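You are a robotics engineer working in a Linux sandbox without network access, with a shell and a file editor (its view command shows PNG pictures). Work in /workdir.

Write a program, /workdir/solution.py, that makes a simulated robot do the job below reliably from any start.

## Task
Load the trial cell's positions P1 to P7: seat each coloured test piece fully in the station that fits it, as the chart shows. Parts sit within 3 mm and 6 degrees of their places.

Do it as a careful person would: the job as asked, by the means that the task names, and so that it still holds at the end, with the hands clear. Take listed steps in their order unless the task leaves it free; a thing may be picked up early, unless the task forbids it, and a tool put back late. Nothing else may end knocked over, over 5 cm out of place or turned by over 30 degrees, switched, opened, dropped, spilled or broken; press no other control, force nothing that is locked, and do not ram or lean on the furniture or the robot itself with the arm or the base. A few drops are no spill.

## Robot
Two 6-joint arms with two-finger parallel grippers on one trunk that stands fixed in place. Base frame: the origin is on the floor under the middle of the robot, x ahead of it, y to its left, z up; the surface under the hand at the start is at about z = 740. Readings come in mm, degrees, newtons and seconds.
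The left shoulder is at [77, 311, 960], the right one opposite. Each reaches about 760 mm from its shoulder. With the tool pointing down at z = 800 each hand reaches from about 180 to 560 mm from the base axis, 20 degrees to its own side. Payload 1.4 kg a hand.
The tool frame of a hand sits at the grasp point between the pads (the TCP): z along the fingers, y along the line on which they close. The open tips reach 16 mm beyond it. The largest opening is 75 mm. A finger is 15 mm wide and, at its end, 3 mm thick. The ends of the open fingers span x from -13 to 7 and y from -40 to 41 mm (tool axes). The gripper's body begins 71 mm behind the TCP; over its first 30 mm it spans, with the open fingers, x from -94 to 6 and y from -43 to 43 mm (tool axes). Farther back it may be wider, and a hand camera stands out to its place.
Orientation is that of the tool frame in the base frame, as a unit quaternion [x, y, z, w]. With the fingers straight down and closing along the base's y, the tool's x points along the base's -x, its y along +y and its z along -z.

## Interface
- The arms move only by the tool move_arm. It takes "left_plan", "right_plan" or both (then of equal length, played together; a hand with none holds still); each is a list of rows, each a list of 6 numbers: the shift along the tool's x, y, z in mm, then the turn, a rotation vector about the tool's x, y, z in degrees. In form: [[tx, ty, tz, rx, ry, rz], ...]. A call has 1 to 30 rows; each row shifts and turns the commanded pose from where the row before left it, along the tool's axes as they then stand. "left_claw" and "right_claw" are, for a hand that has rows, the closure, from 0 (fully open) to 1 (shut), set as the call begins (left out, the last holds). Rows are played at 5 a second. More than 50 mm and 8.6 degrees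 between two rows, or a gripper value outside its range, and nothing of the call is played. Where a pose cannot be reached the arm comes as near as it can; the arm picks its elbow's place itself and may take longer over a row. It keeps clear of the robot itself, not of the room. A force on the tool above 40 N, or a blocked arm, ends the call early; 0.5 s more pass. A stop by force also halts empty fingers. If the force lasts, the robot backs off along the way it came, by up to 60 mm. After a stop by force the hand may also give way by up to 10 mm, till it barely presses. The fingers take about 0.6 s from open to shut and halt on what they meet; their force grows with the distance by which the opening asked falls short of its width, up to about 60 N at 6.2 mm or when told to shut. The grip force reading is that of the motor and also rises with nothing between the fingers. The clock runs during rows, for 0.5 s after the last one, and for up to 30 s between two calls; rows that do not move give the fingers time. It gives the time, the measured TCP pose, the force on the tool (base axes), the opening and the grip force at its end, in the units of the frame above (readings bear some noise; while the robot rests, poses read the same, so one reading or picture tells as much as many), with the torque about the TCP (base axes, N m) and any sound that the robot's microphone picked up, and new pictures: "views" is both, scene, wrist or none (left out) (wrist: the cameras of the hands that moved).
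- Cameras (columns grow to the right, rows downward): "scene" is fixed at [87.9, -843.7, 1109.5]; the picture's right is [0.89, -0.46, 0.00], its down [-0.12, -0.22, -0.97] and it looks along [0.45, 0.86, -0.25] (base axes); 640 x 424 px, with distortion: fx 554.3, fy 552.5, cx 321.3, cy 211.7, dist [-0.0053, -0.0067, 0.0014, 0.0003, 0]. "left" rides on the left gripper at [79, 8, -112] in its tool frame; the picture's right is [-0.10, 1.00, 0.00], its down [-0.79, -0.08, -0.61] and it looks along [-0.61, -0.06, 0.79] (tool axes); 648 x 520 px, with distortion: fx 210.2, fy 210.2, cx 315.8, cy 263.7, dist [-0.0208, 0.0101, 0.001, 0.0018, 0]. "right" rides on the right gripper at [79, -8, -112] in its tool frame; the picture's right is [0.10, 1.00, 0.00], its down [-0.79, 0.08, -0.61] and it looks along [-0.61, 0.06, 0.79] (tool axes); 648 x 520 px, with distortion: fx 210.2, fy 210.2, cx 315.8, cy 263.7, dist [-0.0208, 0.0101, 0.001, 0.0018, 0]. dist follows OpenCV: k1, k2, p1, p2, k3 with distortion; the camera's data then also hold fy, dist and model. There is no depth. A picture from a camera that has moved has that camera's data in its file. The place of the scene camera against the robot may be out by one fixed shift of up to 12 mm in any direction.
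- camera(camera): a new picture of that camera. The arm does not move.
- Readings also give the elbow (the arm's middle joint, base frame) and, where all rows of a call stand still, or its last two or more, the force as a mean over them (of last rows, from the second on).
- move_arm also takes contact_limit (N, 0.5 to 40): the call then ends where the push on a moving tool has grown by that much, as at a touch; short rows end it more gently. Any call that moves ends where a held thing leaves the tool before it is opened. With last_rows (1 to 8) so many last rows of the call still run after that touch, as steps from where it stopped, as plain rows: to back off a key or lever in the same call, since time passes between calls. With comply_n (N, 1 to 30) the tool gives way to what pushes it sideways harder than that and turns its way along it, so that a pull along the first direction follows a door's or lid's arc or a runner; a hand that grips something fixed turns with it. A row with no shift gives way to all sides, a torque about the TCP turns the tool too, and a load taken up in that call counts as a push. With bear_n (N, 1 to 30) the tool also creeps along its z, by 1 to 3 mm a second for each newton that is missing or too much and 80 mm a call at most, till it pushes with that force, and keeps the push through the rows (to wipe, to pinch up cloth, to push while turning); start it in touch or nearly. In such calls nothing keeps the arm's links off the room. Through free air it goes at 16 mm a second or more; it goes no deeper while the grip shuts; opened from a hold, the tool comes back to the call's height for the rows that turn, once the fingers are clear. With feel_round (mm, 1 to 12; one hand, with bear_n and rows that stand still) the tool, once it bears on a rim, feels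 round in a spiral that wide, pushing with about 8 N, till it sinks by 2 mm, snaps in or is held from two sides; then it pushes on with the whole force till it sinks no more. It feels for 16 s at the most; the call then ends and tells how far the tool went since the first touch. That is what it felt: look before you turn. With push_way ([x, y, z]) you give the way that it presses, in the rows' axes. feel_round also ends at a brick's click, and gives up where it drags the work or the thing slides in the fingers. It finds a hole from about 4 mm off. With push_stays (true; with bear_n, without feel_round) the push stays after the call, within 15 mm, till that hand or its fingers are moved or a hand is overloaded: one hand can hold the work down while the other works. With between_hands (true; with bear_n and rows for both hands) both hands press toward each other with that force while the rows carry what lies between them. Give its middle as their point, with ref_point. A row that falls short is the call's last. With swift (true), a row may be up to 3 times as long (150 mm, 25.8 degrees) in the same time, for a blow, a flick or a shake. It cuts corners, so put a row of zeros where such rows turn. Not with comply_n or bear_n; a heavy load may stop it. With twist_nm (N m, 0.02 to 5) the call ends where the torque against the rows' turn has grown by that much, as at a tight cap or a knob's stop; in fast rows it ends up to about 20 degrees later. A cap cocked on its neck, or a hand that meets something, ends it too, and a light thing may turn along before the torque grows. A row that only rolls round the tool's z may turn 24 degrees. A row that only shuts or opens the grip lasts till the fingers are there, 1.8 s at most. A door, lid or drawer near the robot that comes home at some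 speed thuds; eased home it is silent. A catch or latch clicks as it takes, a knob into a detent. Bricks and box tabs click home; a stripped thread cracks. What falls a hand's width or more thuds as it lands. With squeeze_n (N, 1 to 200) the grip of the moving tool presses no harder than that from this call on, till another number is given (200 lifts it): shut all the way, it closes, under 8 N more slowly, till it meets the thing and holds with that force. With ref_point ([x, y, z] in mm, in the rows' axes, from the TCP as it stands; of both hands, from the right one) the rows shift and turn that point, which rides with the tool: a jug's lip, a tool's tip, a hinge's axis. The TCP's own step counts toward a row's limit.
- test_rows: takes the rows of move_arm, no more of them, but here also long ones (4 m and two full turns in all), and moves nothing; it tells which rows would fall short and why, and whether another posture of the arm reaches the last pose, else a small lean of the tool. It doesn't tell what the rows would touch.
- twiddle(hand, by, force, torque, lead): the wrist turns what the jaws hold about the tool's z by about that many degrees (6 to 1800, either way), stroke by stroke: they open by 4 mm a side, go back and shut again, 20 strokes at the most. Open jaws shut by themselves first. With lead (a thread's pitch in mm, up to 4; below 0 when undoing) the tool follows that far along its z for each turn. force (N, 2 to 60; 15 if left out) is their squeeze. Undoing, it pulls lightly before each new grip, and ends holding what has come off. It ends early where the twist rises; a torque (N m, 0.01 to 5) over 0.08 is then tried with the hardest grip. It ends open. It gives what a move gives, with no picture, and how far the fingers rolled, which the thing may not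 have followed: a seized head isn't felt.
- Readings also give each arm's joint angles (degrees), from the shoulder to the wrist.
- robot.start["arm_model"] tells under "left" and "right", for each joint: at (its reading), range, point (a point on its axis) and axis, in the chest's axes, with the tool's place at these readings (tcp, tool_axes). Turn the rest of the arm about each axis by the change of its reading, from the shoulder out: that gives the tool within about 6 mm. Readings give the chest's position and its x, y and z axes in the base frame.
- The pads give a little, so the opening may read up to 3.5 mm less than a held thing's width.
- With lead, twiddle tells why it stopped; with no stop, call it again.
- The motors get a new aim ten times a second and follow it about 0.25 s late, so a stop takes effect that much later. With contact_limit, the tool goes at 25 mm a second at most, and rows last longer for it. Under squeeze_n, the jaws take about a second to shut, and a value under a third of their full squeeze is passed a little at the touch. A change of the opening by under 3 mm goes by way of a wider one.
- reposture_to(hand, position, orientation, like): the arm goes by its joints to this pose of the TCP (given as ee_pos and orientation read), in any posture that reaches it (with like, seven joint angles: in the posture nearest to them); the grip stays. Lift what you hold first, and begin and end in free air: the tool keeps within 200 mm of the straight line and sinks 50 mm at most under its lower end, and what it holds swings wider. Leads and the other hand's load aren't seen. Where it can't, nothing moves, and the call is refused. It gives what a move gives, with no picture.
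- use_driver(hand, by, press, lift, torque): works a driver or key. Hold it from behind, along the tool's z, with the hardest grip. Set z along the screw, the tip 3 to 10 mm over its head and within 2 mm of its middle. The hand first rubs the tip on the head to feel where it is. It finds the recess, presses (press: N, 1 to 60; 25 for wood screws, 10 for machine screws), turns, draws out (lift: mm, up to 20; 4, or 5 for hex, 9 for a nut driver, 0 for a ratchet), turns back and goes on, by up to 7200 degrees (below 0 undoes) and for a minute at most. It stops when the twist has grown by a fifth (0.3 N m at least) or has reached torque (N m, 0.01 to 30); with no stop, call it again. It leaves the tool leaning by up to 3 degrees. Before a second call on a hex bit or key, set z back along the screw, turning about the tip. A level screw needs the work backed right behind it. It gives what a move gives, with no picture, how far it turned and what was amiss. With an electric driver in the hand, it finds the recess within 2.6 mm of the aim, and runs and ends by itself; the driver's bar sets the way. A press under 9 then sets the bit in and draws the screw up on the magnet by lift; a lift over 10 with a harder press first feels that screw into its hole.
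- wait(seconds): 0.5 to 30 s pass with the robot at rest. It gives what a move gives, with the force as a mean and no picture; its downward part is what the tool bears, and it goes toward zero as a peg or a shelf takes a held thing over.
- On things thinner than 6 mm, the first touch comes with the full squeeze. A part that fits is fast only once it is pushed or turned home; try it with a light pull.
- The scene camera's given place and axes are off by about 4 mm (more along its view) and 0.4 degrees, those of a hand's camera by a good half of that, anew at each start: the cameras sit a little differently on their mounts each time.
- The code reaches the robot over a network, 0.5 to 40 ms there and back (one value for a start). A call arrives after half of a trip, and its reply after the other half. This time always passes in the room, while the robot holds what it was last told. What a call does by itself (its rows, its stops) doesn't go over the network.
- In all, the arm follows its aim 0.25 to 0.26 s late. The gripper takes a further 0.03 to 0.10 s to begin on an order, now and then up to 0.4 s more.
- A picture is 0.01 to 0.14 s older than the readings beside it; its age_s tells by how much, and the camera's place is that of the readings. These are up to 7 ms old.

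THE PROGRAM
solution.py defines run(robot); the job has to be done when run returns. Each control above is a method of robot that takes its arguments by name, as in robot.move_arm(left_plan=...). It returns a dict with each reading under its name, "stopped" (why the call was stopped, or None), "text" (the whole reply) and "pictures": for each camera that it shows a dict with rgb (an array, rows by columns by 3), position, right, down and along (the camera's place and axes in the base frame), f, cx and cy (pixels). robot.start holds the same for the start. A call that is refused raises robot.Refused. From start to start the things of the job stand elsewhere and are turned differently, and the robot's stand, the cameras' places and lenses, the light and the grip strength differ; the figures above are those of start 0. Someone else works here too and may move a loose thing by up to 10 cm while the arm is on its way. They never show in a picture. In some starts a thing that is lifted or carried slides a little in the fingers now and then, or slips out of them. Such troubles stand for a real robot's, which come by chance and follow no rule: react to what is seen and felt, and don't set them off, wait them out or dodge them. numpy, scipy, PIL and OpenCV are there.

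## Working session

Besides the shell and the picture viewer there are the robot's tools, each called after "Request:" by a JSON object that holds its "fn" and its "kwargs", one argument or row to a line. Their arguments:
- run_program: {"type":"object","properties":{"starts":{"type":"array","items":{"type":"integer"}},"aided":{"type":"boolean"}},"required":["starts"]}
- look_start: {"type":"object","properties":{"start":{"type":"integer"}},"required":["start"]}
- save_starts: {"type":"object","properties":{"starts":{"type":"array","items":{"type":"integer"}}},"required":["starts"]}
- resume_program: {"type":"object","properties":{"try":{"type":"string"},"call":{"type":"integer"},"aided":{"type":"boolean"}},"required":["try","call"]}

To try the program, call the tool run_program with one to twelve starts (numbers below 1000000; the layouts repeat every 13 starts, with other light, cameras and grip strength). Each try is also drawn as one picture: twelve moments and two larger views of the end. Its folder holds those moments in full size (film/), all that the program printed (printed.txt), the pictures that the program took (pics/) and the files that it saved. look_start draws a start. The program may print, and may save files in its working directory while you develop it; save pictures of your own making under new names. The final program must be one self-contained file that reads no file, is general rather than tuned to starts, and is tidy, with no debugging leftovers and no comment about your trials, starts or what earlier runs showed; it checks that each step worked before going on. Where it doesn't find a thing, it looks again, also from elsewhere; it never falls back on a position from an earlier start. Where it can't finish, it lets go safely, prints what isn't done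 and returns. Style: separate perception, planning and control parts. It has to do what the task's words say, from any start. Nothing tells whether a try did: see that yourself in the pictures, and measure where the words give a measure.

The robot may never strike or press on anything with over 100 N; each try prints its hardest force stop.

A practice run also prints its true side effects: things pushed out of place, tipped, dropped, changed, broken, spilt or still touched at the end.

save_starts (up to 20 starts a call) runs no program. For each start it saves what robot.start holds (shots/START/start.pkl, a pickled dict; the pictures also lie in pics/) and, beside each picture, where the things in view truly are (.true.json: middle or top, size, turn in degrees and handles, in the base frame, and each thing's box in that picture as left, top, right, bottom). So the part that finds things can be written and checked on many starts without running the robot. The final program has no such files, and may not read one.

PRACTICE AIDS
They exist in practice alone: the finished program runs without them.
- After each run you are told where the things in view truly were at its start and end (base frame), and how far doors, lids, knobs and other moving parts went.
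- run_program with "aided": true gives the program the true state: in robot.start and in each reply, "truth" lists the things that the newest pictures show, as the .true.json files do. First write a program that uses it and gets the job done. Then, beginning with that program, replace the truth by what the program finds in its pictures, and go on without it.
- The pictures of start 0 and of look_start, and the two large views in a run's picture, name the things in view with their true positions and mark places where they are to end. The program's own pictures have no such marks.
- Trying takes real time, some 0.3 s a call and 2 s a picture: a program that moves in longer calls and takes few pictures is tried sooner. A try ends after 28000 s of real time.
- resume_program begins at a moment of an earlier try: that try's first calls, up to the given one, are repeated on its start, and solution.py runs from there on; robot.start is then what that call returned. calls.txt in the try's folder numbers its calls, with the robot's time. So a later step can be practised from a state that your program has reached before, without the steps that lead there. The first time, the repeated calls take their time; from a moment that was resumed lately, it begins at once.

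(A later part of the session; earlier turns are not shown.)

```bash
cd /workdir; ls; wc -l src/*.py dev/*.py
```

```text
dev
pics
runs
shots
solution.py
src
start0
v
   186 src/10_geometry.py
   312 src/20_models.py
   447 src/30_vision.py
   144 src/35_observer.py
   285 src/40_planning.py
   117 src/50_control.py
   187 src/55_hand.py
   138 src/60_job.py
    11 dev/an1.py
    54 dev/ba.py
    31 dev/ba1.py
    50 dev/ba2.py
     9 dev/ba3.py
    18 dev/bp.py
     7 dev/build.py
    26 dev/cal.py
    25 dev/cam.py
    17 dev/col.py
    45 dev/explore.py
    27 dev/findfix.py
    37 dev/fing.py
    17 dev/gr.py
    14 dev/grid.py
    53 dev/hooks.py
    54 dev/kin.py
    17 dev/kin0.py
     9 dev/lay.py
    25 dev/look.py
    13 dev/pc.py
    15 dev/sheet.py
  1871 dev/sol.py
    14 dev/stiff.py
    24 dev/t1.py
    25 dev/t2.py
    21 dev/t3.py
    18 dev/t4.py
   102 dev/trk.py
     5 dev/z.py
  4470 total
```

```bash
cd /workdir; cat src/00*.py src/10_geometry.py src/20_models.py 2>/dev/null
```

```text
"""Load the trial cell: seat the seven test pieces in their stations P1 to P7.

Lengths are in mm and angles in degrees; poses are 4 x 4 matrices. The work is planned in the cell
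frame: its origin is on the plate between P3 and P5, x points to the rail, y to P1, z up.
The file has six parts: geometry, models, perception, planning, control and the job itself.
"""
from dataclasses import dataclass, field
from functools import cached_property

import cv2
import numpy as np
from numpy.linalg import inv, norm
from scipy.spatial import ConvexHull
from scipy.spatial.transform import Rotation

# ======================================================================================== geometry

X, Y, Z = range(3)
EYE = np.eye(4)
UP = np.array([0., 0., 1.])


def unit(vectors):
    return vectors / np.maximum(norm(vectors, axis=-1, keepdims=True), 1e-9)


def dot(a, b):
    return (a * b).sum(-1)


def ramp(value, zero, one):
    """Rises from 0 to 1 as the value goes from `zero` to `one`."""
    return np.clip((value - zero) / (one - zero), 0, 1)


def shift(x=0., y=0., z=0.):
    offset = np.stack(np.broadcast_arrays(x, y, z), -1)
    pose = np.tile(EYE, offset.shape[:-1] + (1, 1))
    pose[..., :3, 3] = offset
    return pose


def spin(axis, degrees):
    angle = np.radians(degrees)
    i, j = (axis + 1) % 3, (axis + 2) % 3
    pose = np.tile(EYE, np.shape(angle) + (1, 1))
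    pose[..., i, i] = pose[..., j, j] = np.cos(angle)
    pose[..., j, i], pose[..., i, j] = np.sin(angle), -np.sin(angle)
    return pose


def pose_of(vector):
    """Pose from six numbers: a shift and a rotation vector."""
    vector = np.asarray(vector, float)
    pose = shift(vector[..., 0], vector[..., 1], vector[..., 2])
    turns = Rotation.from_rotvec(vector[..., 3:].reshape(-1, 3), degrees=True)
    pose[..., :3, :3] = turns.as_matrix().reshape(vector.shape[:-1] + (3, 3))
    return pose


def vector_of(pose):
    turns = Rotation.from_matrix(pose[..., :3, :3].reshape(-1, 3, 3)).as_rotvec(degrees=True)
    return np.concatenate([pose[..., :3, 3], turns.reshape(pose.shape[:-2] + (3,))], -1)


def carry(pose, points):
    return points @ np.swapaxes(pose[..., :3, :3], -1, -2) + pose[..., None, :3, 3]


def moved(pose, offset):
    """The pose shifted by an offset that is given in the outer frame."""
    return shift(*np.moveaxis(np.asarray(offset, float), -1, 0)) @ pose


def spread(*deviations):
    return np.diag(np.square(np.array(deviations, float)))


SIDES = {"left": 1, "right": -1}
JOINT_RANGE = np.array([[-148, -88, 22, -88, 2, -118], [173, 118, 175, 88, 178, 118]], float)
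PARKED = np.array([-33., 6., 93., 81., 90., -32.])
SHOULDER, SHOULDER_OUT = np.array([60., 300., 960.]), 20.
UPPER_ARM, FOREARM, FOREARM_RISE, WRIST_LINK = 264., 245., 60., 74.
WRIST_TO_TOOL = shift(166.3, 0, -44) @ spin(Y, 90)


def other_hand(hand):
    return "left" if hand == "right" else "right"


def shoulder_of(hand):
    return SHOULDER * [1, SIDES[hand], 1]


def arm_frames(hand, joints):
    """Base-frame poses of the elbow, the two wrist joints and the tool."""
    side, q = SIDES[hand], np.moveaxis(np.asarray(joints, float), -1, 0)
    upper = shift(*shoulder_of(hand)) @ spin(Z, -side * q[0]) @ shift(SHOULDER_OUT) @ spin(Y, q[1])
    elbow = upper @ shift(z=UPPER_ARM) @ spin(Y, q[2] - 90)
    bend = elbow @ shift(FOREARM, 0, FOREARM_RISE) @ spin(Y, q[3])
    wrist = bend @ shift(WRIST_LINK) @ spin(Z, side * (q[4] - 90))
    return elbow, bend, wrist, wrist @ spin(X, -side * q[5]) @ WRIST_TO_TOOL


def tool_at(hand, joints):
    return arm_frames(hand, joints)[-1]


def joints_for(hand, tool):
    """Joint angles for base-frame tool poses; NaN where the arm is too short."""
    side = SIDES[hand]
    wrist = tool @ inv(WRIST_TO_TOOL)
    x, y, z = np.moveaxis(wrist[..., :3, 3] - shoulder_of(hand), -1, 0)
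    heading = np.degrees(np.arctan2(y, x))
    local = spin(Z, -heading) @ wrist
    pitch = np.arctan2(-local[..., 2, 0], local[..., 0, 0])
    yaw = np.arcsin(np.clip(local[..., 1, 0], -1, 1))
    roll = np.arctan2(-local[..., 1, 2], local[..., 1, 1])
    out = np.hypot(x, y) - SHOULDER_OUT - WRIST_LINK * np.cos(pitch)
    up = z + WRIST_LINK * np.sin(pitch)
    lower = np.hypot(FOREARM, FOREARM_RISE)
    cosine = (out ** 2 + up ** 2 - UPPER_ARM ** 2 - lower ** 2) / (2 * UPPER_ARM * lower)
    fold = np.arccos(np.where(np.abs(cosine) <= 1, cosine, np.nan))
    lean = np.arctan2(out, up) - np.arctan2(lower * np.sin(fold), UPPER_ARM + lower * cosine)
    elbow = fold + np.arctan2(FOREARM_RISE, FOREARM)
    rest = [lean, elbow, pitch - lean - elbow + np.pi / 2, np.pi / 2 + side * yaw, -side * roll]
    return np.stack([-side * heading, *np.degrees(rest)], -1)


def joint_room(joints):
    """Distance of the tightest joint from the end of its range; below 0 if out of reach."""
    room = np.minimum(joints - JOINT_RANGE[0], JOINT_RANGE[1] - joints).min(-1)
    return np.nan_to_num(room, nan=-1.)


class Solid:
    """A convex body, given by points that span it."""

    def __init__(self, corners, planes=None):
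        if planes is None:
            planes = np.unique(ConvexHull(corners).equations.round(4), axis=0)
        self.corners, self.planes = corners, planes
        self.low, self.high = corners.min(0), corners.max(0)
        self.middle = (self.low + self.high) / 2
        self.radius = norm(corners - self.middle, axis=1).max()

    def placed(self, pose):
        return Solid(carry(pose, self.corners), self.planes @ inv(pose))

    def distance(self, points):
        """A lower bound of the distance from the body; below 0 inside it."""
        return (points @ self.planes[:, :3].T + self.planes[:, 3]).max(-1)

    def hides(self, eye, points):
        """Whether the body stands between each point and the eye."""
        length = norm(eye - points, axis=1)
        way, toward = (eye - points) / length[:, None], self.middle - points
        nearest = np.clip(dot(toward, way), 0, length)[:, None] * way
        hidden = norm(toward - nearest, axis=1) < self.radius
        if hidden.any():
            slope = way[hidden] @ self.planes[:, :3].T
            slope[np.abs(slope) < 1e-9] = 1e-9
            meet = -(points[hidden] @ self.planes[:, :3].T + self.planes[:, 3]) / slope
            enter = np.where(slope < 0, meet, 0).max(1)
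            leave = np.minimum(np.where(slope > 0, meet, np.inf).min(1), length[hidden])
            hidden[hidden] = leave > np.maximum(enter, 1.5)
        return hidden


def circle(radius, corners=32, phase=0.):
    angles = np.radians(phase) + 2 * np.pi * np.arange(corners) / corners
    return radius * np.c_[np.cos(angles), np.sin(angles)]


def rectangle(length, width, cut=0.):
    a, b = length / 2, width / 2
    half = [[a, cut - b], [a, b - cut], [a - cut, b], [cut - a, b]] if cut else [[a, -b], [a, b]]
    return np.vstack([half, -np.array(half)])


def at_height(outline, z):
    return np.c_[outline, np.full(len(outline), float(z))]


def block(xs, ys, zs):
    return Solid(np.array([[x, y, z] for x in xs for y in ys for z in zs], float))


# ========================================================================================== models

CREASE, CONTOUR, BRIGHT_INSIDE, BRIGHT_LINE = range(4)


class Shape:
    """The solids of an object and the edges by which a camera can find it."""

    def __init__(self, rounding=0., spacing=3.):
        self.rounding, self.spacing = rounding, spacing
        self.solids, self.segments = [], []

    def lines(self, starts, ends, face=UP, other_face=UP, kind=CREASE):
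        """Edges between two faces with the given outward normals."""
        count = len(starts)
        faces = [np.broadcast_to(normal, (count, 3)) for normal in (face, other_face)]
        self.segments.append(np.column_stack([starts, ends, *faces, np.broadcast_to(kind, count)]))
        return self

    def marking(self, outline, z, pose=EYE, kind=CREASE):
        """A closed line on a flat face: a label or the rim of a hole."""
        points = carry(pose, at_height(outline, z))
        return self.lines(points, np.roll(points, -1, 0), pose[:3, Z], pose[:3, Z], kind)

    def prism(self, outline, bottom, top, pose=EYE, rims=(CREASE, CREASE), sides=True):
        low, high = (carry(pose, at_height(outline, z)) for z in (bottom, top))
        self.solids.append(Solid(np.vstack([low, high])))
        faces = unit(np.cross(np.roll(low, -1, 0) - low, high - low))
        for points, cap, kind in zip((low, high), (-pose[:3, Z], pose[:3, Z]), rims):
            if kind is not None:
                self.lines(points, np.roll(points, -1, 0), faces, cap, kind)
        if sides:
            before = np.roll(faces, 1, 0)
            self.lines(low, high, faces, before, np.where(dot(faces, before) > .75, CONTOUR, CREASE))
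        return self

    @cached_property
    def corners(self):
        return np.vstack([solid.corners for solid in self.solids])

    @cached_property
    def samples(self):
        """Points along all edges, with their directions, their two faces and their kinds."""
        segments = np.vstack(self.segments)
        lengths = norm(segments[:, 3:6] - segments[:, :3], axis=1)
        counts = np.maximum(1, np.round(lengths / self.spacing)).astype(int)
        part = np.concatenate([(np.arange(count) + .5) / count for count in counts])
        rows = np.repeat(segments, counts, 0)
        along = rows[:, 3:6] - rows[:, :3]
        return rows[:, :3] + part[:, None] * along, unit(along), rows[:, 6:9], rows[:, 9:12], rows[:, 12]

    def edges_seen_from(self, eye):
        """Visible edge points, their directions and kinds, and whether they bound the object."""
        points, _, face, other, kinds = self.samples
        sight = unit(eye - points)
        a, b = dot(sight, face), dot(sight, other)
        seen = np.flatnonzero(np.where(kinds == CONTOUR, a * b < 0, np.maximum(a, b) > .08))
        lifted = points[seen] + .3 * unit(face + other)[seen]
        for solid in self.solids:
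            free = ~solid.hides(eye, lifted)
            seen, lifted = seen[free], lifted[free]
        points, along, face, other, kinds = (part[seen] for part in self.samples)
        outer = (a * b < 0)[seen]
        sideways = unit(np.cross(along, sight[seen]))
        flip = np.where(outer & (dot(sideways, face + other) < 0), -1, 1)[:, None]
        bulge = np.where(outer[:, None], sideways * flip, unit(face + other))
        core = (face + other) / (1 + dot(face, other))[:, None]
        return points + self.rounding * (bulge - core), along * flip, kinds, outer


# ---- the cell

TABLE_LEVEL, TABLE_X, TABLE_Y = -12., (-350., 460.), (-650., 650.)
PLATE_X, PLATE_Y = (-70.6, 165.), (-224., 224.)
PLATE_ABOVE_FLOOR = 752.
BACK_ROW, PITCH = 96.2, 55.
RAIL_FRONT, RAIL_BACK, RAIL_SIDE, RAIL_TOP = 83.1, 158.2, 214., 93.2
STATIONS = [
    shift(.2, 165, 25.2),
    shift(96.2, 110, 75) @ spin(Z, 30),
    shift(.2, 55, 22.9),
    shift(86.6, 0, 89.6) @ spin(Y, -22) @ spin(Z, 90),
    shift(.2, -55, 27.3) @ spin(Z, -70),
    shift(96.1, -103.9, 62.3) @ spin(X, -15) @ spin(Z, -90),
    shift(.2, -165, 27.6) @ spin(Z, 50),
]
PLATE_HUE, RAIL_HUE = 228, 48


def add_plate(shape):
    for k in range(7):
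        y, back = (3 - k) * PITCH, k % 2
        shape.marking(rectangle(18.3, 28.3) + [50.3 if back else -52.75, y], 0, kind=BRIGHT_INSIDE)
        if k < 6:
            here, there = np.array([[[BACK_ROW * back, y, 0]], [[BACK_ROW * (1 - back), y - PITCH, 0]]])
            shape.lines(.75 * here + .25 * there, .25 * here + .75 * there, kind=BRIGHT_LINE)
        if back:
            foot = shift(BACK_ROW, y)
            shape.prism(circle(20), 0, 4.1, foot, (None, CREASE), sides=False)
            shape.prism(circle(12.9), 4.1, STATIONS[k][Z, 3] - 26, foot, (None, None))
    border = at_height([[75, PLATE_Y[1]], [PLATE_X[0], PLATE_Y[1]], [PLATE_X[0], PLATE_Y[0]],
                        [75, PLATE_Y[0]]], 0)
    shape.lines(border[:-1], border[1:])


def add_stations(shape):
    cup, square, pin, hexagon, forks, slot, twin_pins = STATIONS
    socket, stub, bare = (CONTOUR, CREASE), (None, CREASE), (None, None)
    shape.prism(circle(25.8), -25, 0, cup, stub).marking(circle(18.8), 0, cup)
    shape.prism(rectangle(45.7, 45.7, 3), -24.6, 0, square, socket).marking(rectangle(29.3, 29.3), 0, square)
    shape.prism(circle(24.8), -6.9, 0, pin, socket)
    shape.prism(circle(9.5, 24), 0, 30.6, pin, bare).marking(circle(7.9, 12), 32.6, pin)
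    shape.prism(circle(30.8), -25.7, 0, hexagon, socket).marking(circle(16.9, 6), 0, hexagon)
    for screw in circle(24, 6):
        shape.marking(circle(3, 6) + screw, .5, hexagon)
    shape.prism(rectangle(68, 38.9, 3), -27.3, -21.1, forks, stub, sides=False)
    shape.prism(rectangle(59.7, 31.5, 3), -23.1, 0, slot, socket).marking(rectangle(45.8, 18), 0, slot)
    shape.prism(rectangle(71.9, 35.7, 5), -7.3, 0, twin_pins, socket, sides=False)
    for end in (-1, 1):
        shape.prism(rectangle(9.6, 15.2) + [24 * end, 0], -21.1, 0, forks, stub, sides=False)
        for prong in (-11.2, 11.2):
            shape.prism(rectangle(9.6, 7.2) + [24 * end, prong], -21.1, 13.9, forks, (None, CONTOUR))
        shape.prism(circle(4.8, 16) + [19 * end, 0], 0, 17.1, twin_pins, bare)
        shape.marking(circle(4.1, 8) + [19 * end, 0], 18.6, twin_pins)


def add_rail(shape):
    bar = dict(bottom=RAIL_TOP - 5.7, top=RAIL_TOP - 1, rims=(CONTOUR, CONTOUR), sides=False)
    posts = [(RAIL_BACK, 0)] + [(x, y) for x in (RAIL_FRONT, RAIL_BACK) for y in (-RAIL_SIDE, RAIL_SIDE)]
    for post in posts:
        shape.prism(rectangle(11.3, 11.3) + post, 0, RAIL_TOP, rims=(None, CONTOUR))
    shape.prism(rectangle(4.7, 2 * RAIL_SIDE) + [RAIL_BACK, 0], **bar)
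    for y in (-RAIL_SIDE, RAIL_SIDE):
        shape.prism(rectangle(RAIL_BACK - RAIL_FRONT, 4.7) + [(RAIL_FRONT + RAIL_BACK) / 2, y], **bar)
    return shape


def rail_walls(bottom, top):
    sides = [block((RAIL_FRONT - 6, RAIL_BACK + 6), (y - 6, y + 6), (bottom, top))
             for y in (-RAIL_SIDE, RAIL_SIDE)]
    return sides + [block((RAIL_BACK - 6, RAIL_BACK + 6), (-RAIL_SIDE, RAIL_SIDE), (bottom, top))]


CELL = Shape()
add_plate(CELL)
add_stations(CELL)
PLATE = block(PLATE_X, PLATE_Y, (TABLE_LEVEL, 0))
CHART_ZONE = Solid(np.array([[x, y, z] for y in (-380., 380.)
                             for x, z in ((205, TABLE_LEVEL), (310, 290), (460, 290), (460, TABLE_LEVEL))]))
FIXED_OBSTACLES = [*CELL.solids, *rail_walls(0, RAIL_TOP), PLATE, CHART_ZONE]
add_rail(CELL)
RAIL_FRAME = add_rail(Shape()).solids + rail_walls(0, 7)


# ---- the pieces

@dataclass
class Pinch:
    """A way to take a piece between the jaws."""
    heading: float          # of the line on which the jaws close
    width: float
    cost: float = 0.
    room: float = 24.       # how much wider than the piece the jaws open

    @property
    def opening(self):
        return self.width + self.room


@dataclass(eq=False)
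class Piece:
    """A test piece. Its frame is at its middle, with z up as it sits in its station."""
    name: str
    hue: float | None       # None for white
    shape: Shape
    symmetries: np.ndarray  # turns that leave the piece looking the same
    rests: np.ndarray       # turns under which it lies still on a table; the first is upright
    pinches: list
    grip_heights: tuple     # heights of the grasp point over its middle, the best first
    seat: np.ndarray        # its pose when it is fully seated
    stroke: float           # the way from the mouth of the station down to the seat
    yaws: np.ndarray = field(init=False)

    def __post_init__(self):
        upright = (self.symmetries[:, Z, Z] > .99).sum()
        self.yaws = np.arange(0, 360 / upright, 15.)


def turns_about(axis, count, flip_axis):
    turns = spin(axis, np.arange(count) * 360 / count)
    return np.vstack([turns, turns @ spin(flip_axis, 180)])


def peg(outline, height, holes=()):
    shape = Shape(rounding=1.5, spacing=2.).prism(outline, -height / 2, height / 2)
    for hole in holes:
        shape.marking(hole, height / 2).marking(hole, height / 2, spin(X, 180))
    return shape


def shaft_shape():
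    shape = Shape(rounding=1., spacing=2.).prism(circle(16.2, 8, 22.5), -17, 17, spin(Y, 90))
    for end in (-90, 90):
        shape.prism(circle(7, 16), 17, 36, spin(Y, end), (None, CREASE))
    return shape


def across_corners(diagonal, width, skews):
    """Makeshift pinches on two opposite corners, for a piece whose faces cannot be reached."""
    return [Pinch(diagonal + skew, width * np.cos(np.radians(skew)), 5 + abs(skew) / 5, 12.) for skew in skews]


STANDING_OR_LYING = spin(X, [0, 90])
ON_ANY_FACE = np.array([EYE, spin(X, 90), spin(Y, 90)])
PIECES = [
    Piece("red slug", 2, peg(circle(17), 54), turns_about(Z, 24, X), STANDING_OR_LYING,
          [Pinch(90, 34)], (17, 22), STATIONS[0] @ shift(z=27 - 20), 20),
    Piece("blue block", 218, peg(rectangle(28, 28), 54), turns_about(Z, 4, X), STANDING_OR_LYING,
          [Pinch(90, 28), *across_corners(45, 38.5, (0, -15, 15))], (17, 22), STATIONS[1] @ shift(z=27 - 20), 20),
    Piece("green bush", 135, peg(circle(17), 44, [circle(10.5)]), turns_about(Z, 24, X), STANDING_OR_LYING,
          [Pinch(90, 34)], (8, 15), STATIONS[2] @ shift(z=22), 32.6),
    Piece("yellow plug", 45, peg(circle(15, 6), 56), turns_about(Z, 6, X), STANDING_OR_LYING,
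          [Pinch(90, 26), *across_corners(0, 29.5, (0,))], (18, 23), STATIONS[3] @ shift(z=28 - 20), 20),
    Piece("orange shaft", 21, shaft_shape(), turns_about(X, 8, Z), EYE[None],
          [Pinch(90, 30)], (5, 9), STATIONS[4] @ shift(z=7), 13.9),
    Piece("purple key", 273, peg(rectangle(44, 16), 48), turns_about(Z, 2, X), ON_ANY_FACE,
          [Pinch(90, 16), Pinch(0, 44, .3), *across_corners(20, 46, (0, 15)), *across_corners(-20, 46, (0, -15))],
          (15, 20), STATIONS[5] @ shift(z=24 - 20), 20),
    Piece("white link", None, peg(rectangle(64, 24, 5), 22, [circle(6, 16) + [x, 0] for x in (-19, 19)]),
          turns_about(Z, 2, X), STANDING_OR_LYING, [Pinch(90, 24), Pinch(0, 64, 9, 11.)], (10, 13),
          STATIONS[6] @ shift(z=11), 18.6),
]


# ---- the robot; its hand is given in the tool frame

FULL_OPENING = 75.
FINGER_FRONT, FINGER_TIP = 6., 16.
FINGER_LEVELS = np.array([14., 8., 0., -8., -20., -35., -50., -60.])
FINGER_THICKNESS = np.array([3.3, 4.3, 5.8, 7., 11.4, 17.9, 23.8, 23.7])
FINGER_BACK = np.array([-5.3, -11., -17.9, -23., -30.3, -40.9])
FINGER_PROFILE = np.array([(6, 16), (-5, 16), (-20, -2), (-40, -26), (-60, -42), (-92, -52), (-92, -63),
                           (6, -63)], float)
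BODY_PROFILE = np.array([(6, -60), (-94, -60), (-94, -101), (6, -101)], float)
CAMERA_PROFILE = np.array([(6, -115), (62, -113), (74, -98), (98, -118), (86, -132)], float)
HAND_BODY = [block((-94, 8), (-66, 66), (-101, -60)), block((-75, -13), (-31, 31), (-200, -101))]


def finger_thickness(z):
    return np.interp(-z, -FINGER_LEVELS, FINGER_THICKNESS)


def finger_shape(opening):
    """The outline of the two fingers as the hand's own camera sees it."""
    shape, facing = Shape(spacing=2.), unit(np.array([1., 0., -.5]))
    front = np.full(len(FINGER_LEVELS), FINGER_FRONT)
    for side in (-1, 1):
        ridge = np.c_[front, side * (opening / 2 + FINGER_THICKNESS), FINGER_LEVELS]
        back = np.c_[FINGER_BACK, np.full(6, side * opening / 2), FINGER_LEVELS[:6]]
        tip = np.array([[FINGER_FRONT, side * (opening / 2 + y), FINGER_TIP] for y in (.5, 2)])
        for line in (ridge, back, tip):
            shape.lines(line[:-1], line[1:], facing, facing)
    return shape


def hand_solids(opening):
    """What hides things from the hand's camera, drawn a little too large."""
    profile = FINGER_PROFILE[[0, 1, 2, 3, 6, 7]] + [1, 1.5]
    fingers = [Solid(np.array([[x, side * (opening / 2 + y), z] for x, z in profile
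                               for y in (1, finger_thickness(z) + 1.5)])) for side in (-1, 1)]
    return fingers + HAND_BODY


def points_round(profile, spacing):
    edges = zip(profile, np.roll(profile, -1, 0))
    return np.vstack([np.linspace(a, b, int(norm(b - a) / spacing) + 1, endpoint=False) for a, b in edges])


FINGER_RIM, BODY_RIM, CAMERA_RIM = (points_round(profile, spacing) for profile, spacing in
                                    ((FINGER_PROFILE, 8), (BODY_PROFILE, 15), (CAMERA_PROFILE, 12)))


def hand_points(hand, opening):
    """Points on the skin of the gripper and its camera."""
    depth = finger_thickness(FINGER_RIM[:, 1])
    layers = [(FINGER_RIM, side * (opening / 2 + y)) for side in (-1, 1) for y in (0, depth)]
    layers += [(BODY_RIM, y) for y in np.linspace(-43, 43, 6)]
    layers += [(CAMERA_RIM, 8 * SIDES[hand] + y) for y in (-14, 0, 14)]
    return np.vstack([np.insert(rim, 1, y, axis=1) for rim, y in layers])


def around(points, size):
    """The solid that wraps cubes of this half size at the points."""
    return Solid((np.asarray(points)[:, None] + block(*[(-size, size)] * 3).corners).reshape(-1, 3))


STAND = [block((-85, 160), (-432, 432), (808, 868)), block((-40, 40), (-40, 40), (868, 1600)),
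         *(block((10, 110), (y - 50, y + 50), (868, 1020)) for y in (-300, 300))]


def arm_solids(hand, joints):
    """Rough base-frame bodies of an arm: upper arm, forearm, wrist, gripper and camera."""
    elbow, bend, wrist, tool = arm_frames(hand, joints)
    knuckle = carry(elbow, np.array([[0., 0., 0.], [0., 0., FOREARM_RISE]]))
    motors = carry(wrist, np.array([[0., 0., 0.], [0., 0., 65.], [70., 0., 0.]]))
    gripper = [[x, y, z] for y in (-50, 50) for x, z in FINGER_PROFILE[[0, 1, 5]]]
    gripper = np.vstack([gripper, HAND_BODY[0].corners])
    camera = np.vstack([np.insert(CAMERA_PROFILE, 1, y, axis=1) for y in (-22, 22)])
    return [around([shoulder_of(hand), elbow[:3, 3]], 38), around([*knuckle, bend[:3, 3]], 38),
            around([bend[:3, 3], *motors], 34), Solid(carry(tool, gripper)), Solid(carry(tool, camera))]
```

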